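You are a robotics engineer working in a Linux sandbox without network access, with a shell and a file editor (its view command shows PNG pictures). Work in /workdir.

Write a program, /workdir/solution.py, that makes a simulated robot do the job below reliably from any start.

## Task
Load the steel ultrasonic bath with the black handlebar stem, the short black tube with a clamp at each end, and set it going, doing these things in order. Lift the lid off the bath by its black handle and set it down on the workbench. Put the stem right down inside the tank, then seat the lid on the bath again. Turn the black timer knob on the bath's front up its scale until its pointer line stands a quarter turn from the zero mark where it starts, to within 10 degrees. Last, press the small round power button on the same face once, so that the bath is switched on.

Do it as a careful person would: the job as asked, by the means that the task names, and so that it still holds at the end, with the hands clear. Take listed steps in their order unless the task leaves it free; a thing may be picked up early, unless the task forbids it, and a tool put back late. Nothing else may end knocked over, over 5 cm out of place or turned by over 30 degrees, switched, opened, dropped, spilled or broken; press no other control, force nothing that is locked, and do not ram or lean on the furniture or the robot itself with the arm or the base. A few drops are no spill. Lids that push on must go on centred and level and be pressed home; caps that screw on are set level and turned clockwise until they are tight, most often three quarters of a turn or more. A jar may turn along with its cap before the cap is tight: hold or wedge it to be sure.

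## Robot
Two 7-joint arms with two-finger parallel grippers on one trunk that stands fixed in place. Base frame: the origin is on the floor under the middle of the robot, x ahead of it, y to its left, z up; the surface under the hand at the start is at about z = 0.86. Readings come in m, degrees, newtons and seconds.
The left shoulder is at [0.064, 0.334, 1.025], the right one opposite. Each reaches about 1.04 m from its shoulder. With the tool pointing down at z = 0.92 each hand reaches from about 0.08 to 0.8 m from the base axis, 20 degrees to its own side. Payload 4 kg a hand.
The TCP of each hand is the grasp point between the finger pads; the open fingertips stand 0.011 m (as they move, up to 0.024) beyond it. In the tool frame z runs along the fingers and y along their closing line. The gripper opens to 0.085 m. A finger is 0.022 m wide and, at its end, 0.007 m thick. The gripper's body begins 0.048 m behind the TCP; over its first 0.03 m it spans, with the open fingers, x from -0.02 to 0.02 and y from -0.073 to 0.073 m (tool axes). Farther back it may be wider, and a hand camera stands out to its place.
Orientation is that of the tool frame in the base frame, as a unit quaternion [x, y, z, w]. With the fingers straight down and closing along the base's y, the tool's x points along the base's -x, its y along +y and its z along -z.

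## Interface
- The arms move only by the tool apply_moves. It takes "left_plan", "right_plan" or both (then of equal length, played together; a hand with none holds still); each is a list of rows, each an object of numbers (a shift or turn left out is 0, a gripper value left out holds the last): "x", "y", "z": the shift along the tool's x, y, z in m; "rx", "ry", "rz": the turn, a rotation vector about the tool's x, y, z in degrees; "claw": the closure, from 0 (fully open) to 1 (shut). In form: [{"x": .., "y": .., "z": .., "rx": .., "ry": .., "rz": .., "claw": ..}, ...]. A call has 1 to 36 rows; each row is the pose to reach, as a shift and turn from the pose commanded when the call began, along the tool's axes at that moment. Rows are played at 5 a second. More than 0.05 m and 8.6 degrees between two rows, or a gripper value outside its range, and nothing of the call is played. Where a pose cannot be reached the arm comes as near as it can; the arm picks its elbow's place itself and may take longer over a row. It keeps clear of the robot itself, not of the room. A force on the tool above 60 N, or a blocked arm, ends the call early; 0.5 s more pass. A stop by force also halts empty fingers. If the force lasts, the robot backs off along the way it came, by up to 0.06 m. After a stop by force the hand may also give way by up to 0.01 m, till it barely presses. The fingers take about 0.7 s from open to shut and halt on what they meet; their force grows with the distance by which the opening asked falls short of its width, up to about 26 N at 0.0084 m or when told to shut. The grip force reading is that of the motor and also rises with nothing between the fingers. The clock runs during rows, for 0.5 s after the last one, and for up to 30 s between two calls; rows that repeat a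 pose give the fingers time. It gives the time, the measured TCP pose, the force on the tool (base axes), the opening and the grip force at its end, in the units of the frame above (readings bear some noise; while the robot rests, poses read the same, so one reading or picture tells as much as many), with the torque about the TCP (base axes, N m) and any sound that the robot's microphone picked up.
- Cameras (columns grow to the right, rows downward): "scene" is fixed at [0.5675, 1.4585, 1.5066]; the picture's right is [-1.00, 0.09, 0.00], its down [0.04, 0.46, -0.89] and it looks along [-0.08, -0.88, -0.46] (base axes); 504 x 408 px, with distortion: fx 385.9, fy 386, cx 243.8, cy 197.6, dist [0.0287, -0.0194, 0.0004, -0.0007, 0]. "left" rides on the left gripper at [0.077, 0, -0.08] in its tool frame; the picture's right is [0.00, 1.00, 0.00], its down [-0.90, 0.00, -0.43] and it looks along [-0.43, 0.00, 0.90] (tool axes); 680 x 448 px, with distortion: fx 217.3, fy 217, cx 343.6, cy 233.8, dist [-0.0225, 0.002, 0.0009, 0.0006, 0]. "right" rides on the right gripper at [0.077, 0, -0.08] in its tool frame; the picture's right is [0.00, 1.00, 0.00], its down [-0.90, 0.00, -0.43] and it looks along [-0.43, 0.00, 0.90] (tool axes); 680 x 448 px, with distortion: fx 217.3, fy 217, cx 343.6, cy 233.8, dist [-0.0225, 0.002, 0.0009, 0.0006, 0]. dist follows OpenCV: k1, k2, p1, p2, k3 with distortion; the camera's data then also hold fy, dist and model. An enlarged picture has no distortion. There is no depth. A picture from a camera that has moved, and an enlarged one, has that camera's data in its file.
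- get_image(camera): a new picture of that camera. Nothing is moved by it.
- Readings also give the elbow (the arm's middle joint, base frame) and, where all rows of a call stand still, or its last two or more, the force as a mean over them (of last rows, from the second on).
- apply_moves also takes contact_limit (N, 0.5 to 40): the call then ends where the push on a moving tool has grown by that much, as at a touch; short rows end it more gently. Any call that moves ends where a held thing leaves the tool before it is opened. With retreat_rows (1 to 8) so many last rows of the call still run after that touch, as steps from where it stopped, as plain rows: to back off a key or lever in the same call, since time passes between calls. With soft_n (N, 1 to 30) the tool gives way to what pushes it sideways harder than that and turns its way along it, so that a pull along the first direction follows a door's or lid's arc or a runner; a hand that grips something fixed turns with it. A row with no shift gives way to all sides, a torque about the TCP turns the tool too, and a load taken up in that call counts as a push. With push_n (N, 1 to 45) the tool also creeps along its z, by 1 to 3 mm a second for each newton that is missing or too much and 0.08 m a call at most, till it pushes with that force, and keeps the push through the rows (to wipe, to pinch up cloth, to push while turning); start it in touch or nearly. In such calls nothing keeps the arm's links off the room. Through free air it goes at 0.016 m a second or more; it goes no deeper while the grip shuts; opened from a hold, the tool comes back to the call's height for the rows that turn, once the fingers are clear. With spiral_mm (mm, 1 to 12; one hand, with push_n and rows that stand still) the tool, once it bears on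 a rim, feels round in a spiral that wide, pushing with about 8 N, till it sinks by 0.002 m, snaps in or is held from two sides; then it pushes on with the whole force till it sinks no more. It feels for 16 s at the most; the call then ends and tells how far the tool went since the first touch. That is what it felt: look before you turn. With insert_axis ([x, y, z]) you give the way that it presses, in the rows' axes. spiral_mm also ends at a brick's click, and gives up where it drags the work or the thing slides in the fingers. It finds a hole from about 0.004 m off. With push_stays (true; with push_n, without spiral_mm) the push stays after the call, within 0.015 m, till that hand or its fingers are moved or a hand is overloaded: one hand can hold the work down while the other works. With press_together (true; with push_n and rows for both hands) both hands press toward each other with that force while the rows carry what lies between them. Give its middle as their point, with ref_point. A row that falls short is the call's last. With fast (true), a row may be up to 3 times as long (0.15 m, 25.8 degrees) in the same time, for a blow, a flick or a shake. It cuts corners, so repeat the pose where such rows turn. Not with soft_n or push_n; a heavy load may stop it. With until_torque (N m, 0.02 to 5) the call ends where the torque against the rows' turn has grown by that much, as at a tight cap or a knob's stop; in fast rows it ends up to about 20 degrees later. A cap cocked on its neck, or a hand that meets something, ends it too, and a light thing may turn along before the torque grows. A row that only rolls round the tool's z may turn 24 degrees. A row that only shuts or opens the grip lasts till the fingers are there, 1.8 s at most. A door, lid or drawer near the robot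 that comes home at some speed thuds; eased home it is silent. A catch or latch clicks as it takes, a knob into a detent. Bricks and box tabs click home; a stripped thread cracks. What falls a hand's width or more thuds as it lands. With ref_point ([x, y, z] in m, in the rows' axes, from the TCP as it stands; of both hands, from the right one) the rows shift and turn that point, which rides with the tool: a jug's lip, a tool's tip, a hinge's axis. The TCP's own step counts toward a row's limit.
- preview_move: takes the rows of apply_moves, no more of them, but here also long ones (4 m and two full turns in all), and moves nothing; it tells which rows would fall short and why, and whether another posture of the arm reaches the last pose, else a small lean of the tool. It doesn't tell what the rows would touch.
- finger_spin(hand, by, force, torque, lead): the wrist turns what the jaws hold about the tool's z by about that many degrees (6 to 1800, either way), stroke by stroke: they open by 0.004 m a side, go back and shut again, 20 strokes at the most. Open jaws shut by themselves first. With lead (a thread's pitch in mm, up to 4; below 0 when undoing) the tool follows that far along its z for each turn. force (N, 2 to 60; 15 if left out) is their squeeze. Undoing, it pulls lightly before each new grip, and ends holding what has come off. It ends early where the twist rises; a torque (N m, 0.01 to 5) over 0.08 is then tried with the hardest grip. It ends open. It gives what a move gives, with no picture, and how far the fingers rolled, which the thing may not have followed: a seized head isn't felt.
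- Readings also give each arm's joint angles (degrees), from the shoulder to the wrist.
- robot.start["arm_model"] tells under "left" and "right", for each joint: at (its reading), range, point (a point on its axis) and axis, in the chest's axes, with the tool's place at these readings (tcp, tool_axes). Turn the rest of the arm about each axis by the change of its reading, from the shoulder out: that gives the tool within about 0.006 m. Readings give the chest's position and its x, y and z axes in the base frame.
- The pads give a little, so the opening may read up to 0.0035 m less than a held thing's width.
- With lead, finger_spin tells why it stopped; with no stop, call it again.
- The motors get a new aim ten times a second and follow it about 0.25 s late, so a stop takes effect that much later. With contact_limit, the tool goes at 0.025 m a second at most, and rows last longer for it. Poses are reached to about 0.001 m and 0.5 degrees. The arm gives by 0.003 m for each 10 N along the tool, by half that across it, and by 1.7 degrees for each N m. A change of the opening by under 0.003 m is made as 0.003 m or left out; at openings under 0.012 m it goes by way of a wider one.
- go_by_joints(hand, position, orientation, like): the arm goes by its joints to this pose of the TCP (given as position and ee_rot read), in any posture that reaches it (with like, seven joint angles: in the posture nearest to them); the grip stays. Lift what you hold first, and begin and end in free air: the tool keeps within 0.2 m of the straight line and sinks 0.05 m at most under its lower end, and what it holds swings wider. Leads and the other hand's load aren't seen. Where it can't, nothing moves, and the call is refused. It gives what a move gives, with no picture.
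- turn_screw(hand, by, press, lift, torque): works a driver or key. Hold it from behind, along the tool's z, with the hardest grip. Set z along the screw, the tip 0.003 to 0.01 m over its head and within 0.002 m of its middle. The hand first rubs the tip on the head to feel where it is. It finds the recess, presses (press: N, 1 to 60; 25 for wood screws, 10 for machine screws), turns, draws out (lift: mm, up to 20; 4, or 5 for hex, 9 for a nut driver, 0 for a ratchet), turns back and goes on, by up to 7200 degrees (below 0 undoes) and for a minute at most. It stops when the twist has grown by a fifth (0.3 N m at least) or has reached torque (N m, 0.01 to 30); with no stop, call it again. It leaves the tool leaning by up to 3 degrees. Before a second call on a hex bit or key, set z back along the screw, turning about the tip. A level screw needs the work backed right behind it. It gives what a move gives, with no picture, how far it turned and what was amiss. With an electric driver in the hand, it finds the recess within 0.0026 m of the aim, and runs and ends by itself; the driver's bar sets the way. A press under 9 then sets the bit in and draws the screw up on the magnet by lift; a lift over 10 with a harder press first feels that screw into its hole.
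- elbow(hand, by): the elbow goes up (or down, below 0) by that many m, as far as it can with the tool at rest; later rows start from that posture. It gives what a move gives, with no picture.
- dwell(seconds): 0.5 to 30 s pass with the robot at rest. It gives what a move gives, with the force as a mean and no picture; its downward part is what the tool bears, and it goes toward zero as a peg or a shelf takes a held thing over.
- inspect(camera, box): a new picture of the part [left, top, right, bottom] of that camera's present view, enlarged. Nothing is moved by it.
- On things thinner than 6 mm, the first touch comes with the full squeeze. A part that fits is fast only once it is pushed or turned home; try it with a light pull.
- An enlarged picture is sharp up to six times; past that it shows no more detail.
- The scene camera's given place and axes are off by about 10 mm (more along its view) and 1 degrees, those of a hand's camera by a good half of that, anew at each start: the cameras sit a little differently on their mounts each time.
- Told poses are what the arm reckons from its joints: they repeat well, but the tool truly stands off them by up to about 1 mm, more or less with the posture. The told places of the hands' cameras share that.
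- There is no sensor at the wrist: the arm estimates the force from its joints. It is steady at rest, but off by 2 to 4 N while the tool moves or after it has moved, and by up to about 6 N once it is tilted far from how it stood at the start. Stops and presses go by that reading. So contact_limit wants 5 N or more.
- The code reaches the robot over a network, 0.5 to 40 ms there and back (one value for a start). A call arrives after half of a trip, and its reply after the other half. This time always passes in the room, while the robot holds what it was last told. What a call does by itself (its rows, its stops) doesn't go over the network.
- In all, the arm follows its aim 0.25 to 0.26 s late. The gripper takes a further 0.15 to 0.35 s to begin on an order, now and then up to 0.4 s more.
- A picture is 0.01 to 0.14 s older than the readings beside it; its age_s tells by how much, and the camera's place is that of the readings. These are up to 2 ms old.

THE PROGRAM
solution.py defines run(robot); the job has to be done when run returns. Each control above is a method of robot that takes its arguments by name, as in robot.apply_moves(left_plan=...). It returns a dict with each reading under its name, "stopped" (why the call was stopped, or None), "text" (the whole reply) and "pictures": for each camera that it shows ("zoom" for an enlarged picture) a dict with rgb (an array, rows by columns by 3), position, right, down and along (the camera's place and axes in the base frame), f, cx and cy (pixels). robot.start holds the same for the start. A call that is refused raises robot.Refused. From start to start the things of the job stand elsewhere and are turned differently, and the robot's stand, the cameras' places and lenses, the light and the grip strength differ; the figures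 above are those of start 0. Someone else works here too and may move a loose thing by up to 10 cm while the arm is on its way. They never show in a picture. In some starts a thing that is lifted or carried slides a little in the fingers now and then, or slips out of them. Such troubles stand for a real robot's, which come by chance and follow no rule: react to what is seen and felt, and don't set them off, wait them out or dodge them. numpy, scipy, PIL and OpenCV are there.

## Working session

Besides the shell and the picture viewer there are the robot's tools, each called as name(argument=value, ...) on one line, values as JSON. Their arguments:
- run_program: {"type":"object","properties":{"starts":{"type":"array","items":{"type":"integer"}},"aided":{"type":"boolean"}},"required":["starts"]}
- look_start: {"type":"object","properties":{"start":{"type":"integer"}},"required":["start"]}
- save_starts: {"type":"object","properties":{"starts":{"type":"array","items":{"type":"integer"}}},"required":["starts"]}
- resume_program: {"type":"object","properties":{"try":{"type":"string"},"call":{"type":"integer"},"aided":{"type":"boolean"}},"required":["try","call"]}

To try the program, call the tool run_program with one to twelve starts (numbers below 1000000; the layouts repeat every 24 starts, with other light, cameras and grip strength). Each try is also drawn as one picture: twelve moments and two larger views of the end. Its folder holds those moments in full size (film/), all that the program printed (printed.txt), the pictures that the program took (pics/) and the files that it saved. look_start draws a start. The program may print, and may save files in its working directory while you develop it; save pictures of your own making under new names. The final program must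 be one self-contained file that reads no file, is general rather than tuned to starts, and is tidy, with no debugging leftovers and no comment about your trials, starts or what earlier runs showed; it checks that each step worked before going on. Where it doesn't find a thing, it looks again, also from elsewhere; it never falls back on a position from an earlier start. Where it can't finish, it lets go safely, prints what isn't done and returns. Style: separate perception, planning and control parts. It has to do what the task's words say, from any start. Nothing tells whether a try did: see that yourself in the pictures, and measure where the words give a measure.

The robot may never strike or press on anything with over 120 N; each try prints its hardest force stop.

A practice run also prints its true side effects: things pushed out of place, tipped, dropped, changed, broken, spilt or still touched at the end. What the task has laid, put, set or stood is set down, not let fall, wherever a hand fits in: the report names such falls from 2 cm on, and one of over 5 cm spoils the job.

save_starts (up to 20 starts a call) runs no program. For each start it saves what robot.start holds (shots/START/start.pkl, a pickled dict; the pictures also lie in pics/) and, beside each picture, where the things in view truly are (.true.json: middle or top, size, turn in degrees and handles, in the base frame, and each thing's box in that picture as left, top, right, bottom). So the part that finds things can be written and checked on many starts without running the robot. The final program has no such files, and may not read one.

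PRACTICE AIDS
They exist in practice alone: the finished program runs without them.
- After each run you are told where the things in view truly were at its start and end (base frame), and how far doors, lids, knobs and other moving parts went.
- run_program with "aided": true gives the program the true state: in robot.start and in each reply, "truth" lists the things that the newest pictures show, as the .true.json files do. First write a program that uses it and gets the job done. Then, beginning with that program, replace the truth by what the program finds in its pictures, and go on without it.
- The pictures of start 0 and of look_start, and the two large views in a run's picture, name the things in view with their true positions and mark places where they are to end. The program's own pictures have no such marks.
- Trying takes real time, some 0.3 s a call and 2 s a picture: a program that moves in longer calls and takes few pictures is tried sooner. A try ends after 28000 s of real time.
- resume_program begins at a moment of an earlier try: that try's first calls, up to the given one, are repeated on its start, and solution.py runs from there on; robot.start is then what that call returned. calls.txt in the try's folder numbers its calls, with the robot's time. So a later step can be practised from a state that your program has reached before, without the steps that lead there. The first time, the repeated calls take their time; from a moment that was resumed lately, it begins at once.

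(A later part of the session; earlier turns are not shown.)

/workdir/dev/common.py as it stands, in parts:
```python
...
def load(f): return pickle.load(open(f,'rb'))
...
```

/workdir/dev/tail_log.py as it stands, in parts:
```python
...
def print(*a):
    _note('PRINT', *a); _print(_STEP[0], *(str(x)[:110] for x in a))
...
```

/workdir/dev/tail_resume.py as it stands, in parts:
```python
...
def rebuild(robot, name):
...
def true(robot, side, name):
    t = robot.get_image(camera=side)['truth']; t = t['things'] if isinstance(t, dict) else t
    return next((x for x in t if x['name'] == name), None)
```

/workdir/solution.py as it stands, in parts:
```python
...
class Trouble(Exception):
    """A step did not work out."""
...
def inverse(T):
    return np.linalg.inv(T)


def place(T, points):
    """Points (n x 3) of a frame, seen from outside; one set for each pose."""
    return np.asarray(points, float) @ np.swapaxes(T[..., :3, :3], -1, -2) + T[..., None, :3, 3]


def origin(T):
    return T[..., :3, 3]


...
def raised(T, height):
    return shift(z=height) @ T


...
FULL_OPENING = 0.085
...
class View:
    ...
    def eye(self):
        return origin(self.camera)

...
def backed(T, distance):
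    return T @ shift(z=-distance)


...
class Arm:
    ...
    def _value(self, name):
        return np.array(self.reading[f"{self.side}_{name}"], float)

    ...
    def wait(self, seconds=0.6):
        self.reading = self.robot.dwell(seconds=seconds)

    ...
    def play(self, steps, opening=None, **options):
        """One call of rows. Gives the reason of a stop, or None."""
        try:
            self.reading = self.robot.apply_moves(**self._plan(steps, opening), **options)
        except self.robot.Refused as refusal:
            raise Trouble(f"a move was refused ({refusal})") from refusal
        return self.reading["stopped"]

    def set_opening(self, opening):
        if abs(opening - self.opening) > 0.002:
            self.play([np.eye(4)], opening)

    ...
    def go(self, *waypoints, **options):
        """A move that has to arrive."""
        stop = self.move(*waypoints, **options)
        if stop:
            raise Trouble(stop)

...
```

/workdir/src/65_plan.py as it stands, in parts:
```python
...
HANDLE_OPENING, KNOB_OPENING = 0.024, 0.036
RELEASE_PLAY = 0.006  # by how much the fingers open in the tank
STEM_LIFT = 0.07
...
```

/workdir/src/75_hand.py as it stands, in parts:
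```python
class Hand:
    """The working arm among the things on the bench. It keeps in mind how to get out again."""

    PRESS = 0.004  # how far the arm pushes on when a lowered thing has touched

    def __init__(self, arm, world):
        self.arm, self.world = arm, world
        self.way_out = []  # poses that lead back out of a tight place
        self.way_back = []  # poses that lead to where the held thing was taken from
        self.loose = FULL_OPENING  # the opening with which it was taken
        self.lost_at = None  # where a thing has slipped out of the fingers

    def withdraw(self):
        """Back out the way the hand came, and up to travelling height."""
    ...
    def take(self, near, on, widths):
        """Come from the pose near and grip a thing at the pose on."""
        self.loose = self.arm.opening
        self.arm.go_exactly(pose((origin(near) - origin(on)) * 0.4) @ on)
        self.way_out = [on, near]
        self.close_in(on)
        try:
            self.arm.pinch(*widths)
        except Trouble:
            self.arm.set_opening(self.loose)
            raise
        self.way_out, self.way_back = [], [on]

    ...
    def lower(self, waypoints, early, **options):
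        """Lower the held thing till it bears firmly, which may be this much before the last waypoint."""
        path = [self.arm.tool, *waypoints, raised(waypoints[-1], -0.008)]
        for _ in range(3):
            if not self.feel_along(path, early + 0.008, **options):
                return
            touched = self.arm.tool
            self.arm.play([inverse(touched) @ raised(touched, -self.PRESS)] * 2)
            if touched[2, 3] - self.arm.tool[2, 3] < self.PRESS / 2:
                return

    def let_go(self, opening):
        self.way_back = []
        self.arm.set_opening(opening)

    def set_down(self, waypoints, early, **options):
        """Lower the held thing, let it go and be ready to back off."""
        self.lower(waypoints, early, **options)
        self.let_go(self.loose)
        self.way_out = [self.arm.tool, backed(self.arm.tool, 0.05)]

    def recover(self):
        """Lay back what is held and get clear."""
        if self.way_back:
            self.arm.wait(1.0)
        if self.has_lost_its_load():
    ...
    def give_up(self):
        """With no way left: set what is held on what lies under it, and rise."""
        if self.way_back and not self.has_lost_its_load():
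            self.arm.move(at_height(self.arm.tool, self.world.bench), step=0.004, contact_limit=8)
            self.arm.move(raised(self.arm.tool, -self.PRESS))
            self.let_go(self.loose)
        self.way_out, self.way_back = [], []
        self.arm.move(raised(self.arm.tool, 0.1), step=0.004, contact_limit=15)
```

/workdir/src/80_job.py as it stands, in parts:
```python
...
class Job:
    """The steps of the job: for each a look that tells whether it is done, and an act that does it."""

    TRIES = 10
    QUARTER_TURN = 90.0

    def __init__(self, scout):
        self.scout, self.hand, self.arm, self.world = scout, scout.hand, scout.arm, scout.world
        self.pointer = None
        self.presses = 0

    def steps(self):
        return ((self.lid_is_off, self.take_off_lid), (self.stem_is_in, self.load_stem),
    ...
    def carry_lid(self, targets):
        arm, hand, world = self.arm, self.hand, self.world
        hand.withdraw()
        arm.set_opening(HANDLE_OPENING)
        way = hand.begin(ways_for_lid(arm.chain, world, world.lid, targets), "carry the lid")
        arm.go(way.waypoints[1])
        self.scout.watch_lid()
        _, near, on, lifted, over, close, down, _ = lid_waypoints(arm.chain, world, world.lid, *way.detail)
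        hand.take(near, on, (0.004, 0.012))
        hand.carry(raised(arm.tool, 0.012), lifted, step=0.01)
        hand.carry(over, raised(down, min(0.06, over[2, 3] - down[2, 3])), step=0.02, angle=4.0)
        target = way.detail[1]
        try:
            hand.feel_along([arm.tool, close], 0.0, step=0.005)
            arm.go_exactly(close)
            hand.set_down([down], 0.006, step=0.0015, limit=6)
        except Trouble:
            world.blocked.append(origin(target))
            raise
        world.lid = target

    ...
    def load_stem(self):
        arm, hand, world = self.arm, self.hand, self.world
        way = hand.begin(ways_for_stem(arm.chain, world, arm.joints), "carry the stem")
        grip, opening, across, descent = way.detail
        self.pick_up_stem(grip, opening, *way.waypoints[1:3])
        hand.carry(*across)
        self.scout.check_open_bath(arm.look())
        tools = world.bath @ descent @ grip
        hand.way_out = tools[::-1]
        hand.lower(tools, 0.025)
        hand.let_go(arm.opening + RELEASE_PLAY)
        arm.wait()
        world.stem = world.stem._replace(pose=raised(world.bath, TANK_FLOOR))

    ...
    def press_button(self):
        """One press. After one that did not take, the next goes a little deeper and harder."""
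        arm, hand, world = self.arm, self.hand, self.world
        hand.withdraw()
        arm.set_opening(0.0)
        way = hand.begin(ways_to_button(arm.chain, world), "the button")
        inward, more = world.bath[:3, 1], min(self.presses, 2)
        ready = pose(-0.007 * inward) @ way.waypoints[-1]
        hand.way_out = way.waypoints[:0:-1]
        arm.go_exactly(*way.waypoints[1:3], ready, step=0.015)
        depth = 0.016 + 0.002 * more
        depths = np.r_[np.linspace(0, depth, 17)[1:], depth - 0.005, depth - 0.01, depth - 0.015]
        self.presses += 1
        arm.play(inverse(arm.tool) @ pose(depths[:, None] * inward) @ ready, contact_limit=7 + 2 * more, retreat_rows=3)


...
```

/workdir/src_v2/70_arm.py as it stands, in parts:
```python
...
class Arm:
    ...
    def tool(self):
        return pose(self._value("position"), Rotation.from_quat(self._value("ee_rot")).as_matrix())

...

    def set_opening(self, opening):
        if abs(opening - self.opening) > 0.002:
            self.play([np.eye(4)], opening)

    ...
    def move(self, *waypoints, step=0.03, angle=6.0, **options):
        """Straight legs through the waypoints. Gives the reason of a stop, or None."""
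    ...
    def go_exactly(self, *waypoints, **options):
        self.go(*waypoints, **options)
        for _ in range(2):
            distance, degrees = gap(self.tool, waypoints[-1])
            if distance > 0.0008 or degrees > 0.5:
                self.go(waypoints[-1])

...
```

resume_program(try="020_start5", call=71, aided=true)

```text
start 5: the program ran to its end; ended at 170 s after 19 calls; force stops 0; side effects: stem is still touched; bath is still touched; picture: runs/022_start5/film.png
truly, at the start (base frame, m): bath lid middle [0.732, -0.3, 1.056], turned -90.0 degrees; plywood workbench top [0.65, 0.4, 0.86], turned -90.0 degrees; handlebar stem middle [0.266, -0.144, 0.881], turned 84.0 degrees; ultrasonic bath middle [0.732, -0.3, 0.95], turned -90.0 degrees; ultrasonic bath timer knob middle [0.636, -0.334, 0.892], turned to 0.0 degrees (shut 0.0, open 270.0); ultrasonic bath power button middle [0.642, -0.395, 0.886], slid to -0.0 (shut 0.0, open 0.002); thickness gauge plunger middle [0.4, -0.27, 1.01], slid to -0.0 (shut 0.0, open 0.03); thickness gauge power button middle [0.38, -0.292, 0.955], slid to -0.0 (shut 0.0, open 0.003); feeler arm middle [0.551, -0.53, 1.025], turned to 105.0 degrees (shut -3.0, open 105.0); run-out handwheel middle [0.368, -0.534, 0.895], turned to 60.0 degrees (shut 0.0, open 360.0); nail brush middle [0.3, 0.3, 0.877], turned 0.0 degrees
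truly, at the end (base frame, m): bath lid middle [0.463, -0.027, 0.876], turned -59.0 degrees; plywood workbench top [0.65, 0.4, 0.86], turned -90.0 degrees; handlebar stem middle [0.73, -0.296, 0.971], turned 99.0 degrees; ultrasonic bath middle [0.732, -0.3, 0.95], turned -90.0 degrees; ultrasonic bath timer knob middle [0.636, -0.334, 0.892], turned to 0.0 degrees (shut 0.0, open 270.0); ultrasonic bath cord middle [0.968, -0.299, 0.905]; feeler arm middle [0.551, -0.53, 1.025], turned to 105.0 degrees (shut -3.0, open 105.0); greasy sprocket middle [0.68, -0.62, 0.861], turned -90.0 degrees; shock pump handle middle [1.0, -0.13, 1.102], slid to 0.0 (shut 0.0, open 0.09); ultrasonic bath plug middle [1.097, -0.34, 1.02], turned -90.0 degrees; glazed brake pad middle [0.4, 0.47, 0.862], turned -90.0 degrees; run-out zero button middle [0.52, -0.638, 0.96], slid to -0.0 (shut 0.0, open 0.003); rags drawer middle [0.436, -0.361, 0.746], slid to 0.0 (shut 0.0, open 0.36); worn out brake pad middle [0.4, 0.4, 0.862], turned -90.0 degrees; nail brush middle [0.3, 0.3, 0.877], turned 0.0 degrees; spray bottle middle [0.98, 0.023, 0.995], turned -90.0 degrees
truly, parts that move: ultrasonic bath timer knob turns from 0 (shut) to 270 (open) degrees: 0 at the start, 0 to 0 on the way, 0 at the end; ultrasonic bath power button slides from 0 (shut) to 2 (open) mm: -0 at the start, -0 to -0 on the way, -0 at the end; thickness gauge plunger slides from 0 (shut) to 30 (open) mm: -0 at the start, -0 to -0 on the way, -0 at the end; thickness gauge power button slides from 0 (shut) to 3 (open) mm: -0 at the start, -0 to -0 on the way, -0 at the end; feeler arm turns from -3 (shut) to 105 (open) degrees: 105 at the start, 105 to 105 on the way, 105 at the end; run-out handwheel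 turns from 0 (shut) to 360 (open) degrees: 60 at the start, 60 to 60 on the way, 60 at the end; bleed button slides from 0 (shut) to 3 (open) mm: -0 at the start, -0 to -0 on the way, -0 at the end; shock pump handle slides from 0 (shut) to 90 (open) mm: 0 at the start, 0 to 0 on the way, 0 at the end
at 71 tool in bath [ 28.3   4.7 136.3] F [-0.1 -1.2  3.2] open 0.0308 ('stem in bath', array([ -4. ,   0. , 111.9]), 'in tool', array([-39. ,   0.1,  11.9]), [0.144, 0.041, 0.042], 99.0, {'tilt': 28, 'foot_top_z': [0.919, 1.024]})
wait tool in bath [ 27.8   4.6 135.5] F [ 1.2 -0.9  2.1] open 0.0308 ('stem in bath', array([ -4. ,   0. , 111.9]), 'in tool', array([-38.2,   0. ,  11.4]), [0.144, 0.041, 0.042], 99.0, {'tilt': 28, 'foot_top_z': [0.919, 1.024]})
up tool in bath [ 27.3   4.2 137. ] F [-1.5 -1.1 -0.7] open 0.0308 ('stem in bath', array([ -4. ,   0. , 112.9]), 'in tool', array([-37.9,  -0.4,  11.7]), [0.144, 0.041, 0.042], 99.0, {'tilt': 28, 'foot_top_z': [0.92, 1.026]})
up tool in bath [ 27.4   4.3 141.4] F [ 0.2 -0.6 -3.5] open 0.0308 ('stem in bath', array([ -4. ,   0. , 116.9]), 'in tool', array([-38.2,  -0.2,  12. ]), [0.144, 0.041, 0.042], 99.0, {'tilt': 28, 'foot_top_z': [0.924, 1.03]})
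up tool in bath [ 27.5   4.6 145.5] F [ 0.3 -1.4 -2.8] open 0.0308 ('stem in bath', array([ -4. ,   1. , 121.9]), 'in tool', array([-37.9,  -1. ,  11.2]), [0.144, 0.041, 0.042], 99.0, {'tilt': 28, 'foot_top_z': [0.929, 1.035]})
down tool in bath [ 27.8   4.5 142. ] F [-0.4  0.1 -1. ] open 0.0308 ('stem in bath', array([ -4. ,   0. , 117.9]), 'in tool', array([-38.5,  -0.1,  11.5]), [0.144, 0.041, 0.042], 99.0, {'tilt': 28, 'foot_top_z': [0.925, 1.031]})
down tool in bath [ 27.8   4.9 138.3] F [-0.3 -0.3 -2.3] open 0.0308 ('stem in bath', array([ -4. ,   1. , 113.9]), 'in tool', array([-38.5,  -0.6,  11.8]), [0.144, 0.041, 0.042], 99.0, {'tilt': 28, 'foot_top_z': [0.921, 1.027]})
down tool in bath [ 27.8   4.4 135.4] F [ 0.9 -2.7  1.5] open 0.0308 ('stem in bath', array([ -4. ,   0. , 111.9]), 'in tool', array([-38.1,  -0.2,  11.3]), [0.144, 0.041, 0.042], 99.0, {'tilt': 28, 'foot_top_z': [0.919, 1.024]})
down tool in bath [ 27.8   4.1 134.9] F [ 3.3 -1.9  5.7] open 0.0308 ('stem in bath', array([ -4. ,   0. , 111.9]), 'in tool', array([-37.9,  -0.6,  10.9]), [0.144, 0.041, 0.042], 99.0, {'tilt': 27, 'foot_top_z': [0.919, 1.024]})
down tool in bath [ 27.7   4.  134.8] F [ 5.6 -2.  10.8] open 0.0308 ('stem in bath', array([ -4. ,   0. , 110.9]), 'in tool', array([-38. ,  -0.7,  12. ]), [0.144, 0.041, 0.042], 99.0, {'tilt': 27, 'foot_top_z': [0.919, 1.023]})
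```

```bash
cd /workdir; for r in 019_start24 019_start25 019_start9 019_start3; do echo == $r; grep -h "carry the stem" runs/$r/notes.txt | tail -1 | sed 's/.*grip/grip/'; grep -h lowered runs/$r/notes.txt; done; python3 - <<'EOF'
import json,glob
for s in range(24):
    T={}
    for c in ['scene','left','right']:
        for t in json.load(open(f'/workdir/shots/{s}/pics/000_{c}.true.json'))['things']: T[t['name']]=t
    b=T.get('ultrasonic bath'); st=T.get('handlebar stem')
    print(s, b and (b['centre'][:2], b['yaw']), st and (st['centre'][:2], st['yaw']))
EOF
```

```text
== 019_start24
    way to carry the stem: 20 ways, merit -53.6, end [ 761.9 -255.3 1002.1] y-116.4 t161.4 [ 55.  -4.  -9.  85.  15.  97. -86.] (0.056, 0)
    lowered: above the planned end by 0.3 [-2.1 -0.5  3.6] [-0.1  -0.03  0.05]
    lowered: above the planned end by -4.8 [-0.8 -0.2  3.1] [-0.02 -0.08  0.23]
    lowered: above the planned end by 0.4 [ 1.  -2.2  3.9] [0.43 0.18 0.08]
== 019_start25
    way to carry the stem: 14 ways, merit -60.9, end [ 865.5 -304.6 1016.3] y116.9 t147.0 [ 30.   1.  -7.  81.   3.  83. -12.] (0.056, 180)
    lowered: above the planned end by -0.2 [1.1 0.1 3.1] [0.24 0.11 0.35]
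    lowered: above the planned end by 3.2 [0.9 0.2 3.5] [ 0.36  0.   -0.09]
    lowered: above the planned end by -0.4 [ 2.6 -0.2  2.9] [0.09 0.2  0.04]
== 019_start9
    way to carry the stem: 13 ways, merit -59.7, end [ 858.3 -417.4 1011.8] y-60.4 t143.0 [ 23.  16.  -2.  61.  -1. 108. -11.] (0.056, 180)
    lowered: above the planned end by 4.4 [ 0.5 -1.   6.9] [ 0.16  0.07 -0.03]
    lowered: above the planned end by 0.2 [-1.4 -0.8 10.4] [-0.02 -0.08  0.02]
    lowered: above the planned end by 1.2 [-1.1 -0.3 10.5] [ 0.05 -0.22  0.09]
    lowered: above the planned end by 0.4 [-1.3 -0.5 10.8] [-0.11 -0.12  0.09]
    lowered: above the planned end by 20.0 [2.6 1.  3.4] [ 0.13  0.11 -0.12]
    lowered: above the planned end by -0.5 [-0.1  0.2  6.7] [ 0.12  0.11 -0.01]
== 019_start3
    way to carry the stem: 14 ways, merit -69.2, end [ 768.6  -86.  1004.8] y-97.0 t149.0 [  45.   23.    6.   52.    1.  109. -134.] (0.056, 0)
    lowered: above the planned end by 0.4 [0.  1.7 4.2] [-0.14 -0.04 -0.34]
    lowered: above the planned end by -1.2 [0.9 2.2 5.4] [-0.26  0.01 -0.03]
    lowered: above the planned end by 0.4 [0.5 0.4 4.3] [ 0.08 -0.01  0.01]
0 ([0.752, -0.279], -123.0) ([0.304, -0.13], -25.0)
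1 ([0.866, -0.255], -110.0) ([0.442, -0.08], 26.0)
2 ([0.786, -0.198], -94.0) ([0.354, -0.081], 20.0)
3 ([0.764, -0.112], -108.0) ([0.401, -0.091], -96.0)
4 ([0.71, -0.337], -124.0) ([0.276, -0.24], 109.0)
5 ([0.732, -0.3], -90.0) ([0.266, -0.144], 84.0)
6 ([0.74, 0.293], -80.0) ([0.453, 0.48], -14.0)
7 ([0.761, -0.292], -138.0) ([0.315, -0.096], 18.0)
8 ([0.783, -0.264], -134.0) ([0.356, -0.1], 122.0)
9 ([0.838, -0.402], -83.0) ([0.394, -0.205], -155.0)
10 ([0.782, -0.35], -90.0) ([0.409, -0.15], -65.0)
11 ([0.733, -0.238], -136.0) ([0.388, -0.048], -3.0)
12 ([0.758, -0.234], -92.0) ([0.356, -0.089], -28.0)
13 ([0.845, -0.334], -105.0) ([0.425, -0.13], 29.0)
14 ([0.694, -0.481], -129.0) ([0.271, -0.315], -148.0)
15 ([0.733, -0.337], -108.0) ([0.365, -0.114], -24.0)
16 ([0.77, -0.33], -122.0) ([0.4, -0.142], 46.0)
17 ([0.747, -0.285], -88.0) ([0.394, -0.084], -113.0)
18 ([0.771, -0.241], -89.0) ([0.355, -0.118], -79.0)
19 ([0.668, -0.297], -92.0) ([0.319, -0.028], -110.0)
20 ([0.795, -0.237], -84.0) ([0.322, -0.127], -23.0)
21 ([0.806, -0.166], -129.0) ([0.387, -0.069], -33.0)
22 ([0.826, -0.293], -94.0) ([0.402, -0.189], 37.0)
23 ([0.804, -0.289], -116.0) ([0.393, -0.079], -164.0)
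```

```bash
cd /workdir; cat src/*.py dev/tail_resume.py > solution.py; cat >> solution.py <<'EOF'
def run(robot):
    job, d = rebuild(robot, '020_start5'); arm = job.arm
    def tell(tag):
        t = true(robot, arm.side, 'handlebar stem')
        c = np.array(t['centre']) if t else None
        print(tag, 'tool', np.round(1000*origin(inverse(d['bath']) @ arm.tool),1), 'F', arm.force, 'open', arm.opening, arm._value('grip_force'),
              None if t is None else ('stem', np.round(1000*place(inverse(d['bath']), [c])[0],1), t.get('tilt'), t.get('foot_top_z')))
    tell('at 71')
    arm.play([inverse(arm.tool) @ raised(arm.tool, 0.012)]*2); tell('up')
    w = arm.opening
    for k in (-0.004, -0.001, 0.002, 0.005):
        arm.play([np.eye(4)]*2, w + k); tell(f'asked {k}')
    arm.wait(); tell('end')
    arm.go(raised(arm.tool, 0.02))
EOF
```

```text
(no output)
```

resume_program(try="020_start5", call=71, aided=true)

```text
start 5: the program ran to its end; ended at 170 s after 14 calls; force stops 0; side effects: handlebar stem was let fall 4 cm into its place; picture: runs/023_start5/film.png
truly, at the start (base frame, m): bath lid middle [0.732, -0.3, 1.056], turned -90.0 degrees; plywood workbench top [0.65, 0.4, 0.86], turned -90.0 degrees; handlebar stem middle [0.266, -0.144, 0.881], turned 84.0 degrees; ultrasonic bath middle [0.732, -0.3, 0.95], turned -90.0 degrees; ultrasonic bath timer knob middle [0.636, -0.334, 0.892], turned to 0.0 degrees (shut 0.0, open 270.0); ultrasonic bath power button middle [0.642, -0.395, 0.886], slid to -0.0 (shut 0.0, open 0.002); thickness gauge plunger middle [0.4, -0.27, 1.01], slid to -0.0 (shut 0.0, open 0.03); thickness gauge power button middle [0.38, -0.292, 0.955], slid to -0.0 (shut 0.0, open 0.003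); feeler arm middle [0.551, -0.53, 1.025], turned to 105.0 degrees (shut -3.0, open 105.0); run-out handwheel middle [0.368, -0.534, 0.895], turned to 60.0 degrees (shut 0.0, open 360.0); nail brush middle [0.3, 0.3, 0.877], turned 0.0 degrees
truly, at the end (base frame, m): bath lid middle [0.463, -0.027, 0.876], turned -59.0 degrees; plywood workbench top [0.65, 0.4, 0.86], turned -90.0 degrees; handlebar stem middle [0.733, -0.309, 0.941], turned 98.0 degrees; ultrasonic bath middle [0.732, -0.3, 0.95], turned -90.0 degrees; ultrasonic bath timer knob middle [0.636, -0.334, 0.892], turned to 0.0 degrees (shut 0.0, open 270.0); ultrasonic bath cord middle [0.968, -0.299, 0.905]; feeler arm middle [0.551, -0.53, 1.025], turned to 105.0 degrees (shut -3.0, open 105.0); bleed button middle [0.951, -0.191, 0.884], slid to -0.0 (shut 0.0, open 0.003); shock pump handle middle [1.0, -0.13, 1.102], slid to 0.0 (shut 0.0, open 0.09); greasy sprocket middle [0.68, -0.62, 0.861], turned -90.0 degrees; ultrasonic bath plug middle [1.097, -0.34, 1.02], turned -90.0 degrees; glazed brake pad middle [0.4, 0.47, 0.862], turned -90.0 degrees; run-out zero button middle [0.52, -0.638, 0.96], slid to -0.0 (shut 0.0, open 0.003); worn out brake pad middle [0.4, 0.4, 0.862], turned -90.0 degrees; nail brush middle [0.3, 0.3, 0.877], turned 0.0 degrees; rags drawer middle [0.436, -0.361, 0.746], slid to 0.0 (shut 0.0, open 0.36)
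truly, parts that move: ultrasonic bath timer knob turns from 0 (shut) to 270 (open) degrees: 0 at the start, 0 to 0 on the way, 0 at the end; ultrasonic bath power button slides from 0 (shut) to 2 (open) mm: -0 at the start, -0 to -0 on the way, -0 at the end; thickness gauge plunger slides from 0 (shut) to 30 (open) mm: -0 at the start, -0 to -0 on the way, -0 at the end; thickness gauge power button slides from 0 (shut) to 3 (open) mm: -0 at the start, -0 to -0 on the way, -0 at the end; feeler arm turns from -3 (shut) to 105 (open) degrees: 105 at the start, 105 to 105 on the way, 105 at the end; run-out handwheel turns from 0 (shut) to 360 (open) degrees: 60 at the start, 60 to 60 on the way, 60 at the end; bleed button slides from 0 (shut) to 3 (open) mm: -0 at the start, -0 to -0 on the way, -0 at the end; shock pump handle slides from 0 (shut) to 90 (open) mm: 0 at the start, 0 to 0 on the way, 0 at the end
at 71 tool [ 28.3   4.7 136.3] F [-0.1 -1.2  3.2] open 0.0308 29.4 ('stem', array([ -4. ,   0. , 111.9]), 28, [0.919, 1.024])
up tool [ 27.4   4.8 145.7] F [-0.7 -0.9 -1.7] open 0.0308 30.0 ('stem', array([ -4. ,   0. , 121.9]), 28, [0.929, 1.035])
asked -0.004 tool [ 27.1   4.6 145.2] F [-0.9 -0.6 -2. ] open 0.0308 15.3 ('stem', array([ -4. ,   1. , 120.9]), 28, [0.928, 1.034])
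asked -0.001 tool [ 27.7   3.8 145.8] F [-0.7 -1.1 -1.1] open 0.0304 0.1 ('stem', array([ 9. ,  3.1, 80.9]), 0, [0.92, 0.962])
asked 0.002 tool [ 27.6   3.8 145.7] F [-0.7 -1.1 -1.1] open 0.0332 0.1 ('stem', array([ 9. ,  3.1, 80.9]), 0, [0.92, 0.962])
asked 0.005 tool [ 27.6   3.8 145.7] F [-0.7 -1.1 -1.2] open 0.0364 0.0 ('stem', array([ 9. ,  3.1, 80.9]), 0, [0.92, 0.962])
end tool [ 27.6   3.8 145.7] F [-0.7 -1.1 -1.1] open 0.0364 0.1 ('stem', array([ 9. ,  3.1, 80.9]), 0, [0.92, 0.962])
```

```bash
cd /workdir; sed -i 's/for k in (-0.004, -0.001, 0.002, 0.005):/for k in (-0.0017, 0.005):/' solution.py; tail -7 solution.py
```

```text
    tell('at 71')
    arm.play([inverse(arm.tool) @ raised(arm.tool, 0.012)]*2); tell('up')
    w = arm.opening
    for k in (-0.0017, 0.005):
        arm.play([np.eye(4)]*2, w + k); tell(f'asked {k}')
    arm.wait(); tell('end')
    arm.go(raised(arm.tool, 0.02))
```

resume_program(try="020_start5", call=71, aided=true)

```text
start 5: the program ran to its end; ended at 168 s after 10 calls; force stops 0; side effects: handlebar stem was let fall 4 cm into its place; picture: runs/024_start5/film.png
truly, at the start (base frame, m): bath lid middle [0.732, -0.3, 1.056], turned -90.0 degrees; plywood workbench top [0.65, 0.4, 0.86], turned -90.0 degrees; handlebar stem middle [0.266, -0.144, 0.881], turned 84.0 degrees; ultrasonic bath middle [0.732, -0.3, 0.95], turned -90.0 degrees; ultrasonic bath timer knob middle [0.636, -0.334, 0.892], turned to 0.0 degrees (shut 0.0, open 270.0); ultrasonic bath power button middle [0.642, -0.395, 0.886], slid to -0.0 (shut 0.0, open 0.002); thickness gauge plunger middle [0.4, -0.27, 1.01], slid to -0.0 (shut 0.0, open 0.03); thickness gauge power button middle [0.38, -0.292, 0.955],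 slid to -0.0 (shut 0.0, open 0.003); feeler arm middle [0.551, -0.53, 1.025], turned to 105.0 degrees (shut -3.0, open 105.0); run-out handwheel middle [0.368, -0.534, 0.895], turned to 60.0 degrees (shut 0.0, open 360.0); nail brush middle [0.3, 0.3, 0.877], turned 0.0 degrees
truly, at the end (base frame, m): bath lid middle [0.463, -0.027, 0.876], turned -59.0 degrees; plywood workbench top [0.65, 0.4, 0.86], turned -90.0 degrees; handlebar stem middle [0.734, -0.312, 0.941], turned 99.0 degrees; ultrasonic bath middle [0.732, -0.3, 0.95], turned -90.0 degrees; ultrasonic bath timer knob middle [0.636, -0.334, 0.892], turned to 0.0 degrees (shut 0.0, open 270.0); ultrasonic bath cord middle [0.968, -0.299, 0.905]; feeler arm middle [0.551, -0.53, 1.025], turned to 105.0 degrees (shut -3.0, open 105.0); bleed button middle [0.951, -0.191, 0.884], slid to -0.0 (shut 0.0, open 0.003); shock pump handle middle [1.0, -0.13, 1.102], slid to 0.0 (shut 0.0, open 0.09); greasy sprocket middle [0.68, -0.62, 0.861], turned -90.0 degrees; ultrasonic bath plug middle [1.097, -0.34, 1.02], turned -90.0 degrees; glazed brake pad middle [0.4, 0.47, 0.862], turned -90.0 degrees; run-out zero button middle [0.52, -0.638, 0.96], slid to -0.0 (shut 0.0, open 0.003); worn out brake pad middle [0.4, 0.4, 0.862], turned -90.0 degrees; nail brush middle [0.3, 0.3, 0.877], turned 0.0 degrees; rags drawer middle [0.436, -0.361, 0.746], slid to 0.0 (shut 0.0, open 0.36)
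truly, parts that move: ultrasonic bath timer knob turns from 0 (shut) to 270 (open) degrees: 0 at the start, 0 to 0 on the way, 0 at the end; ultrasonic bath power button slides from 0 (shut) to 2 (open) mm: -0 at the start, -0 to -0 on the way, -0 at the end; thickness gauge plunger slides from 0 (shut) to 30 (open) mm: -0 at the start, -0 to -0 on the way, -0 at the end; thickness gauge power button slides from 0 (shut) to 3 (open) mm: -0 at the start, -0 to -0 on the way, -0 at the end; feeler arm turns from -3 (shut) to 105 (open) degrees: 105 at the start, 105 to 105 on the way, 105 at the end; run-out handwheel turns from 0 (shut) to 360 (open) degrees: 60 at the start, 60 to 60 on the way, 60 at the end; bleed button slides from 0 (shut) to 3 (open) mm: -0 at the start, -0 to -0 on the way, -0 at the end; shock pump handle slides from 0 (shut) to 90 (open) mm: 0 at the start, 0 to 0 on the way, 0 at the end
at 71 tool [ 28.3   4.7 136.3] F [-0.1 -1.2  3.2] open 0.0308 29.4 ('stem', array([ -4. ,   0. , 111.9]), 28, [0.919, 1.024])
up tool [ 27.2   4.5 146. ] F [-1.2 -1.7 -2. ] open 0.0308 30.0 ('stem', array([ -4. ,   0. , 121.9]), 28, [0.929, 1.035])
asked -0.0017 tool [ 27.2   4.7 145.5] F [-0.8 -1.5 -1.8] open 0.0308 6.8 ('stem', array([ -3. ,   1. , 118.9]), 31, [0.924, 1.035])
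asked 0.005 tool [ 27.2   4.7 145.6] F [-1.1 -1.1 -1.2] open 0.0356 0.0 ('stem', array([12. ,  4.1, 80.9]), 0, [0.92, 0.962])
end tool [ 27.2   4.7 145.5] F [-1.1 -1.1 -1.2] open 0.0356 0.1 ('stem', array([12. ,  4.1, 80.9]), 0, [0.92, 0.962])
```

```bash
cd /workdir; python3 - <<'EOF'
s=open('solution.py').read()
i=s.rindex("    tell('at 71')")
s=s[:i]+'''    tell('at 71')
    arm.play([inverse(arm.tool) @ raised(arm.tool, 0.008)]*2); tell('up')
    w = arm.opening
    arm.play([np.eye(4)], w - 0.0015); tell('eased')
    arm.wait(1.0); tell('waited')
    arm.wait(1.0); tell('waited')
    arm.set_opening(w + 0.006)
    arm.wait(); tell('end')
    arm.go(raised(arm.tool, 0.02))
'''
open('solution.py','w').write(s)
EOF
```

```text
(no output)
```

resume_program(try="020_start5", call=71, aided=true)

```text
start 5: the program ran to its end; ended at 172 s after 13 calls; force stops 0; side effects: none; picture: runs/025_start5/film.png
truly, at the start (base frame, m): bath lid middle [0.732, -0.3, 1.056], turned -90.0 degrees; plywood workbench top [0.65, 0.4, 0.86], turned -90.0 degrees; handlebar stem middle [0.266, -0.144, 0.881], turned 84.0 degrees; ultrasonic bath middle [0.732, -0.3, 0.95], turned -90.0 degrees; ultrasonic bath timer knob middle [0.636, -0.334, 0.892], turned to 0.0 degrees (shut 0.0, open 270.0); ultrasonic bath power button middle [0.642, -0.395, 0.886], slid to -0.0 (shut 0.0, open 0.002); thickness gauge plunger middle [0.4, -0.27, 1.01], slid to -0.0 (shut 0.0, open 0.03); thickness gauge power button middle [0.38, -0.292, 0.955], slid to -0.0 (shut 0.0, open 0.003); feeler arm middle [0.551, -0.53, 1.025], turned to 105.0 degrees (shut -3.0, open 105.0); run-out handwheel middle [0.368, -0.534, 0.895], turned to 60.0 degrees (shut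 0.0, open 360.0); nail brush middle [0.3, 0.3, 0.877], turned 0.0 degrees
truly, at the end (base frame, m): bath lid middle [0.463, -0.027, 0.876], turned -59.0 degrees; plywood workbench top [0.65, 0.4, 0.86], turned -90.0 degrees; handlebar stem middle [0.735, -0.312, 0.941], turned 100.0 degrees; ultrasonic bath middle [0.732, -0.3, 0.95], turned -90.0 degrees; ultrasonic bath timer knob middle [0.636, -0.334, 0.892], turned to 0.0 degrees (shut 0.0, open 270.0); ultrasonic bath cord middle [0.968, -0.299, 0.905]; feeler arm middle [0.551, -0.53, 1.025], turned to 105.0 degrees (shut -3.0, open 105.0); greasy sprocket middle [0.68, -0.62, 0.861], turned -90.0 degrees; shock pump handle middle [1.0, -0.13, 1.102], slid to 0.0 (shut 0.0, open 0.09); ultrasonic bath plug middle [1.097, -0.34, 1.02], turned -90.0 degrees; glazed brake pad middle [0.4, 0.47, 0.862], turned -90.0 degrees; run-out zero button middle [0.52, -0.638, 0.96], slid to -0.0 (shut 0.0, open 0.003); worn out brake pad middle [0.4, 0.4, 0.862], turned -90.0 degrees; nail brush middle [0.3, 0.3, 0.877], turned 0.0 degrees; rags drawer middle [0.436, -0.361, 0.746], slid to 0.0 (shut 0.0, open 0.36); spray bottle middle [0.98, 0.023, 0.995], turned -90.0 degrees
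truly, parts that move: ultrasonic bath timer knob turns from 0 (shut) to 270 (open) degrees: 0 at the start, 0 to 0 on the way, 0 at the end; ultrasonic bath power button slides from 0 (shut) to 2 (open) mm: -0 at the start, -0 to -0 on the way, -0 at the end; thickness gauge plunger slides from 0 (shut) to 30 (open) mm: -0 at the start, -0 to -0 on the way, -0 at the end; thickness gauge power button slides from 0 (shut) to 3 (open) mm: -0 at the start, -0 to -0 on the way, -0 at the end; feeler arm turns from -3 (shut) to 105 (open) degrees: 105 at the start, 105 to 105 on the way, 105 at the end; run-out handwheel turns from 0 (shut) to 360 (open) degrees: 60 at the start, 60 to 60 on the way, 60 at the end; bleed button slides from 0 (shut) to 3 (open) mm: -0 at the start, -0 to -0 on the way, -0 at the end; shock pump handle slides from 0 (shut) to 90 (open) mm: 0 at the start, 0 to 0 on the way, 0 at the end
at 71 tool [ 28.3   4.7 136.3] F [-0.1 -1.2  3.2] open 0.0308 29.4 ('stem', array([ -4. ,   0. , 111.9]), 28, [0.919, 1.024])
up tool [ 27.3   4.4 141.1] F [-0.4 -0.9 -2.8] open 0.0308 30.0 ('stem', array([ -4. ,   0. , 116.9]), 28, [0.924, 1.03])
eased tool [ 27.2   4.4 140.9] F [-0.2 -0.7 -1.5] open 0.0308 4.2 ('stem', array([ -3. ,   0. , 114.9]), 31, [0.919, 1.03])
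waited tool [ 27.2   4.4 140.9] F [-0.1 -0.7 -1.6] open 0.0308 4.2 ('stem', array([ -3. ,   0. , 114.9]), 31, [0.919, 1.03])
waited tool [ 27.2   4.4 140.9] F [-0.1 -0.7 -1.6] open 0.0308 3.7 ('stem', array([ -3. ,   0. , 114.9]), 31, [0.919, 1.03])
end tool [ 27.    4.2 142.1] F [-1.5 -0.8 -1.2] open 0.0368 0.0 ('stem', array([12. ,  5.1, 80.9]), 0, [0.92, 0.962])
```

```bash
cd /workdir; grep -h "PRINT\|heard" runs/019*/notes.txt runs/020*/notes.txt | sed 's/(call [0-9]*)//' | cut -c1-150 | sort | uniq -c | sort -rn; grep -c . runs/020*/calls.txt; tail -qn1 runs/020*/calls.txt runs/020*/notes.txt
```

```text
     24     heard  click
     12 PRINT The job is done.
      4 PRINT Trouble: the stem has slid too far in the fingers.
      2 PRINT Trouble: the stem is no longer where it was.
      1 PRINT Trouble: the lid is no longer where it was.
      1 PRINT Trouble: the held thing has slipped out.
      1 PRINT Trouble in getting clear: the held thing has slipped out.
      1     heard  thud
runs/020_start10/calls.txt:175
runs/020_start11/calls.txt:203
runs/020_start12/calls.txt:166
runs/020_start2/calls.txt:182
runs/020_start4/calls.txt:171
runs/020_start5/calls.txt:172
runs/020_start7/calls.txt:205
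runs/020_start8/calls.txt:175
175 364.0 s apply_moves
203 400.6 s apply_moves
166 348.0 s apply_moves
182 377.8 s apply_moves
171 337.3 s apply_moves
172 346.3 s apply_moves
205 412.4 s apply_moves
175 372.8 s apply_moves
real 541 cpu 78
real 566 cpu 77
real 552 cpu 79
real 617 cpu 95
real 550 cpu 83
real 524 cpu 68
real 605 cpu 72
real 623 cpu 97
```

```bash
cd /workdir; sed -n 76,140p runs/020_start7/notes.txt | cut -c1-210
```

```text
    search_lid 0.00 [0. 0. 0.] y0.0 t0.0  
  -> False
STEP seat_lid 177.4 calls 87
    way to carry the lid: 8 ways, merit 10.5, end [ 740.4 -295.5 1121.2] y-133.7 t157.7 [  30.   28.   10.   48.   -4.   83. -157.] 
  picture 21 t=190.0 by watch
    fit_edges 1.00 [642.3 -70.9 860. ] y-136.8 t0.0  moved [ 0.7 -0.5  0. ] y-0.0 t0.0
  picture 22 t=191.5 by watch
    fit_edges 1.00 [642.7 -70.3 860. ] y-136.8 t0.0  moved [-0.7 -0.1  0. ] y-0.0 t0.0
    felt: left [-0.1 -0.5 -0.8] [ 1.7 -0.3  3.4]
    pinch 0.0077 [ 1.2 -0.9  4.5]
    felt: left [-0.4  0.1 -0.4] [ 1.5 -2.5 -2.6]
    stop (call 105) stopped in row 13 (right hand): the force on the tool changed by as much as was asked; the commanded pose now lies on the row's line, as far along as 
    felt: left [ 0.7 -0.  -8.6] [ 2.4 -1.9  0.2]
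    lowered: above the planned end by 0.6 [ 3.1 -1.9  2.8] [0.25 0.4  0.1 ]
  -> None
STEP lid_is_seated 213.4 calls 107
    way to look: 95 ways, merit -11.7, end [ 694.9 -264.3 1133. ] y-17.3 t165.0 [  5.  39.  -4.  25.   4. 101. -24.] 
  picture 23 t=225.4 by views
    search_lid 0.25 [ 953.7 -332.7  860. ] y-136.2 t0.0  
    search_lid 0.92 [ 757.4 -284.4 1040. ] y-137.2 t0.0  
  -> False
STEP seat_lid 225.4 calls 114
  picture 24 t=238.6 by find_bath
  picture 25 t=242.0 by find_bath
  picture 26 t=244.3 by find_bath
  picture 27 t=250.9 by find_bath
  picture 28 t=253.8 by find_bath
  picture 29 t=257.4 by find_bath
    search_bath 0.58 [ 759.9 -289.6  860. ] y-137.5 t0.0  
    fit_edges 0.61 [ 762.7 -289.1  860. ] y-137.2 t0.0  moved [-2.4  1.6  0. ] y0.3 t0.0
    way to carry the lid: 8 ways, merit 15.0, end [ 748.5 -302.3 1119.3] y-137.2 t160.0 [  -4.   40.   -2.   25.  -13.  101. -138.] 
  picture 30 t=265.3 by watch
    fit_edges 1.00 [ 756.2 -284.7 1040. ] y-137.2 t0.0  moved [ 1.  -0.6  0. ] y0.0 t0.0
  picture 31 t=266.8 by watch
    fit_edges 1.00 [ 756.8 -283.9 1040. ] y-137.2 t0.0  moved [-0.9 -0.2  0. ] y0.0 t0.0
    felt: left [ 0.4  0.5 -1.6] [ 1.  -3.8  3. ]
    pinch 0.0077 [ 0.9 -2.6  2.8]
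    felt: left [0.  0.4 0.4] [ 2.9 -2.  -1.3]
    stop (call 145) stopped in row 12 (right hand): the force on the tool changed by as much as was asked; the commanded pose now lies on the row's line, as far along as 
    felt: left [ 0.7 -1.  -9.9] [ 0.7 -2.9  1.3]
    lowered: above the planned end by 1.9 [ 0.9 -2.   5.1] [0.26 0.33 0.15]
  -> None
STEP lid_is_seated 282.5 calls 147
    way to look: 95 ways, merit -11.8, end [ 695.6 -264.5 1133. ] y-17.3 t165.0 [  6.  39.  -0.  25.   1. 101. -23.] 
  picture 32 t=294.6 by views
    search_lid 0.14 [ 530.3 -445.4  860. ] y-58.2 t0.0  
    search_lid 0.76 [ 762.5 -288.3 1040. ] y-136.8 t0.0  
  -> True
STEP timer_is_set 294.6 calls 154
    way to look: 106 ways, merit -14.7, end [ 673.8 -170.6  996.2] y138.7 t135.0 [ 16.  14.  -2.  80.  11.  41. 125.] 
  picture 33 t=308.1 by views
  picture 34 t=308.1 by read_panel
    fit_edges 0.85 [ 766.1 -288.1  860. ] y-135.9 t0.0  moved [-3.2  1.6  0. ] y1.3 t0.0
    pointer_angle 0.10904172982299087
    display_is_lit False
  -> False
STEP turn_knob 308.1 calls 160
    way to the knob: 6 ways, merit 59.9, end [ 656.4 -227.2  898.7] y-69.4 t127.2 [ 49.  46.  33.  37.  32. 101. -53.] (np.float64(-25.0), np.float64(20.0))
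    felt: left [0.  0.4 0.4] [ 2.2 -1.  -0.4]
    pinch 0.0231 [-0.1 -1.8 -0.9]
    pinch 0.0231 [ 0.1 -1.3  0.6]
    heard (call 175) click
  -> None
STEP timer_is_set 354.4 calls 179
    way to look: 106 ways, merit -14.7, end [ 673.8 -170.6  996.2] y138.7 t135.0 [ 15.  14.  -3.  80.  11.  42. 125.] 
```

```bash
cd /workdir; sed -n 100,110p runs/020_start7/calls.txt; cat src/*.py dev/tail_resume.py > solution.py; cat >> solution.py <<'EOF'
def run(robot):
    job, d = rebuild(robot, '020_start7'); arm = job.arm
    def tell(tag):
        t = true(robot, arm.side, 'bath lid')
        c = np.array(t['centre']) if t else None
        print(tag, 'tool', np.round(1000*origin(inverse(d['bath']) @ arm.tool),1), 'F', arm.force, 'open', arm.opening,
              None if t is None else ('lid', np.round(1000*place(inverse(d['bath']), [c])[0],1), t.get('tilt'), t.get('foot_top_z')))
    tell('touch')
    arm.play([inverse(arm.tool) @ raised(arm.tool, -0.004)]*2); tell('pressed')
    arm.set_opening(0.024); tell('opened')
    arm.go(backed(arm.tool, 0.05), step=0.015); tell('backed')
EOF
```

```text
100 196.9 s apply_moves
101 201.8 s apply_moves
102 205.1 s apply_moves
103 206.5 s apply_moves
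104 207.2 s apply_moves
105 210.4 s apply_moves
106 211.3 s apply_moves
107 213.4 s apply_moves
108 215.0 s apply_moves
109 216.1 s apply_moves
110 217.6 s apply_moves
```

resume_program(try="020_start7", call=105, aided=true)

```text
start 7: the program ran to its end; ended at 231 s after 7 calls; force stops 0; side effects: none; picture: runs/026_start7/film.png
truly, at the start (base frame, m): bath lid middle [0.761, -0.292, 1.056], turned -138.0 degrees; plywood workbench top [0.7, 0.4, 0.86], turned -90.0 degrees; handlebar stem middle [0.315, -0.096, 0.881], turned 18.0 degrees; ultrasonic bath middle [0.761, -0.292, 0.95], turned -138.0 degrees; ultrasonic bath timer knob middle [0.671, -0.243, 0.892], turned to 0.0 degrees (shut 0.0, open 270.0); ultrasonic bath power button middle [0.631, -0.289, 0.886], slid to -0.0 (shut 0.0, open 0.002); thickness gauge plunger middle [0.45, -0.27, 1.01], slid to -0.0 (shut 0.0, open 0.03); thickness gauge power button middle [0.43, -0.292, 0.955], slid to -0.0 (shut 0.0, open 0.003); feeler arm middle [0.601, -0.53, 1.025], turned to 105.0 degrees (shut -3.0, open 105.0); nail brush middle [0.35, 0.3, 0.877], turned 0.0 degrees; run-out handwheel middle [0.418, -0.534, 0.895], turned to 60.0 degrees (shut 0.0, open 360.0)
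truly, at the end (base frame, m): bath lid middle [0.759, -0.289, 1.056], turned -137.0 degrees; plywood workbench top [0.7, 0.4, 0.86], turned -90.0 degrees; handlebar stem middle [0.766, -0.281, 0.941], turned -130.0 degrees; ultrasonic bath middle [0.761, -0.292, 0.95], turned -138.0 degrees; ultrasonic bath timer knob middle [0.671, -0.243, 0.892], turned to 0.0 degrees (shut 0.0, open 270.0); ultrasonic bath power button middle [0.631, -0.289, 0.886], slid to -0.0 (shut 0.0, open 0.002); feeler arm middle [0.601, -0.53, 1.025], turned to 105.0 degrees (shut -3.0, open 105.0); thickness gauge plunger middle [0.45, -0.27, 1.01], slid to -0.0 (shut 0.0, open 0.03); ultrasonic bath cord middle [0.986, -0.348, 0.919]; thickness gauge power button middle [0.43, -0.292, 0.955], slid to -0.0 (shut 0.0, open 0.003); shock pump handle middle [1.05, -0.13, 1.102], slid to 0.0 (shut 0.0, open 0.09); glazed brake pad middle [0.45, 0.47, 0.862], turned -90.0 degrees; worn out brake pad middle [0.45, 0.4, 0.862], turned -90.0 degrees; nail brush middle [0.35, 0.3, 0.877], turned 0.0 degrees; run-out zero button middle [0.57, -0.638, 0.96], slid to -0.0 (shut 0.0, open 0.003); greasy sprocket middle [0.73, -0.62, 0.861], turned -90.0 degrees
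truly, parts that move: ultrasonic bath timer knob turns from 0 (shut) to 270 (open) degrees: 0 at the start, 0 to 0 on the way, 0 at the end; ultrasonic bath power button slides from 0 (shut) to 2 (open) mm: -0 at the start, -0 to -0 on the way, -0 at the end; thickness gauge plunger slides from 0 (shut) to 30 (open) mm: -0 at the start, -0 to -0 on the way, -0 at the end; thickness gauge power button slides from 0 (shut) to 3 (open) mm: -0 at the start, -0 to -0 on the way, -0 at the end; feeler arm turns from -3 (shut) to 105 (open) degrees: 105 at the start, 105 to 105 on the way, 105 at the end; run-out handwheel turns from 0 (shut) to 360 (open) degrees: 60 at the start, 60 to 60 on the way, 60 at the end; run-out zero button slides from 0 (shut) to 3 (open) mm: -0 at the start, -0 to -0 on the way, -0 at the end; shock pump handle slides from 0 (shut) to 90 (open) mm: 0 at the start, 0 to 0 on the way, 0 at the end
touch tool [  4.1  -2.5 215.7] F [ 2.4 -1.9  0.2] open 0.0077 ('lid', array([  2.5,   0.2, 196. ]), 0, [1.04, 1.071])
pressed tool [  4.1  -2.4 215.4] F [ 0.1 -0.7  3.3] open 0.0077 ('lid', array([  2.5,   0.2, 196. ]), 0, [1.04, 1.071])
opened tool [  4.5  -2.1 216.2] F [ 0.9 -1.5  0.5] open 0.0235 ('lid', array([  2.6,  -2.6, 195. ]), 0, [1.04, 1.071])
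backed tool [ 21.4 -10.7 257.5] F [ 2.8 -0.8 -0.8] open 0.0235 ('lid', array([  2.6,  -2.6, 196. ]), 0, [1.04, 1.071])
```

```bash
cd /workdir; mkdir -p src_v3 && cp src/*.py src_v3/; python3 - <<'EOF'
import re
def sub(f, a, b):
    s=open(f).read(); assert s.count(a)==1, (f,a,s.count(a)); open(f,'w').write(s.replace(a,b))
f='src/75_hand.py'
sub(f,'''        self.loose = FULL_OPENING  # the opening with which it was taken
''','')
sub(f,'''        self.loose = self.arm.opening
        self.arm.go_exactly(''','''        loose = self.arm.opening
        self.arm.go_exactly(''')
sub(f,'''            self.arm.set_opening(self.loose)
            raise''','''            self.arm.set_opening(loose)
            raise''')
sub(f,'''            touched = self.arm.tool
            self.arm.play([inverse(touched) @ raised(touched, -self.PRESS)] * 2)
            if touched[2, 3] - self.arm.tool[2, 3] < self.PRESS / 2:
                return

    def let_go(self, opening):
        self.way_back = []
        self.arm.set_opening(opening)

    def set_down(self, waypoints, early, **options):
        """Lower the held thing, let it go and be ready to back off."""
        self.lower(waypoints, early, **options)
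        self.let_go(self.loose)
''','''            touched = self.arm.tool
            self.arm.nudge(-self.PRESS)
            if touched[2, 3] - self.arm.tool[2, 3] < self.PRESS / 2:
                return

    def let_go(self):
        """Slacken the grip, so that the thing can swing down onto what bears it, and then open a little."""
        width, self.way_back = self.arm.opening, []
        if width > 0.015:
            self.arm.play([np.eye(4)], width - self.SLACK_GRIP)
        self.arm.set_opening(width + RELEASE_PLAY)
        self.arm.wait()

    def set_down(self, waypoints, early, **options):
        """Lower the held thing, take the push off it, let it go and be ready to back off."""
        self.lower(waypoints, early, **options)
        self.arm.nudge(self.PRESS)
        self.let_go()
''')
sub(f,'''            self.arm.move(raised(self.arm.tool, -self.PRESS))
            self.let_go(self.loose)
''','''            self.let_go()
''')
sub(f,'''    PRESS = 0.004  # how far the arm pushes on when a lowered thing has touched
''','''    PRESS = 0.004  # how far the arm pushes on when a lowered thing has touched
    SLACK_GRIP = 0.0015  # asked to shut by this much, the fingers just hold a thing
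''')
f='src/70_arm.py'
sub(f,'''    def set_opening(self, opening):''','''    def nudge(self, height):
        """Shift the aim up or down a little, whether or not the tool can follow."""
        self.play([inverse(self.tool) @ raised(self.tool, height)] * 2)

    def set_opening(self, opening):''')
f='src/65_plan.py'
sub(f,"RELEASE_PLAY = 0.006  # by how much the fingers open in the tank","RELEASE_PLAY = 0.006  # by how much the fingers open to let go")
f='src/80_job.py'
sub(f,'''        hand.let_go(arm.opening + RELEASE_PLAY)
        arm.wait()
''','''        hand.let_go()
''')
sub(f,'''    TRIES = 10
''','''    TRIES, MOST_PRESSES = 10, 3
''')
sub(f,'''        arm, hand, world = self.arm, self.hand, self.world
        hand.withdraw()
        arm.set_opening(0.0)
''','''        arm, hand, world = self.arm, self.hand, self.world
        if self.presses == self.MOST_PRESSES:
            raise Trouble("the button does not switch the bath on")
        hand.withdraw()
        arm.set_opening(0.0)
''')
sub(f,"inward, more = world.bath[:3, 1], min(self.presses, 2)","inward, more = world.bath[:3, 1], self.presses")
EOF
cat src/*.py dev/tail_log.py > solution.py; python3 -c "import ast;ast.parse(open('solution.py').read())"
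```

```text
(no output)
```

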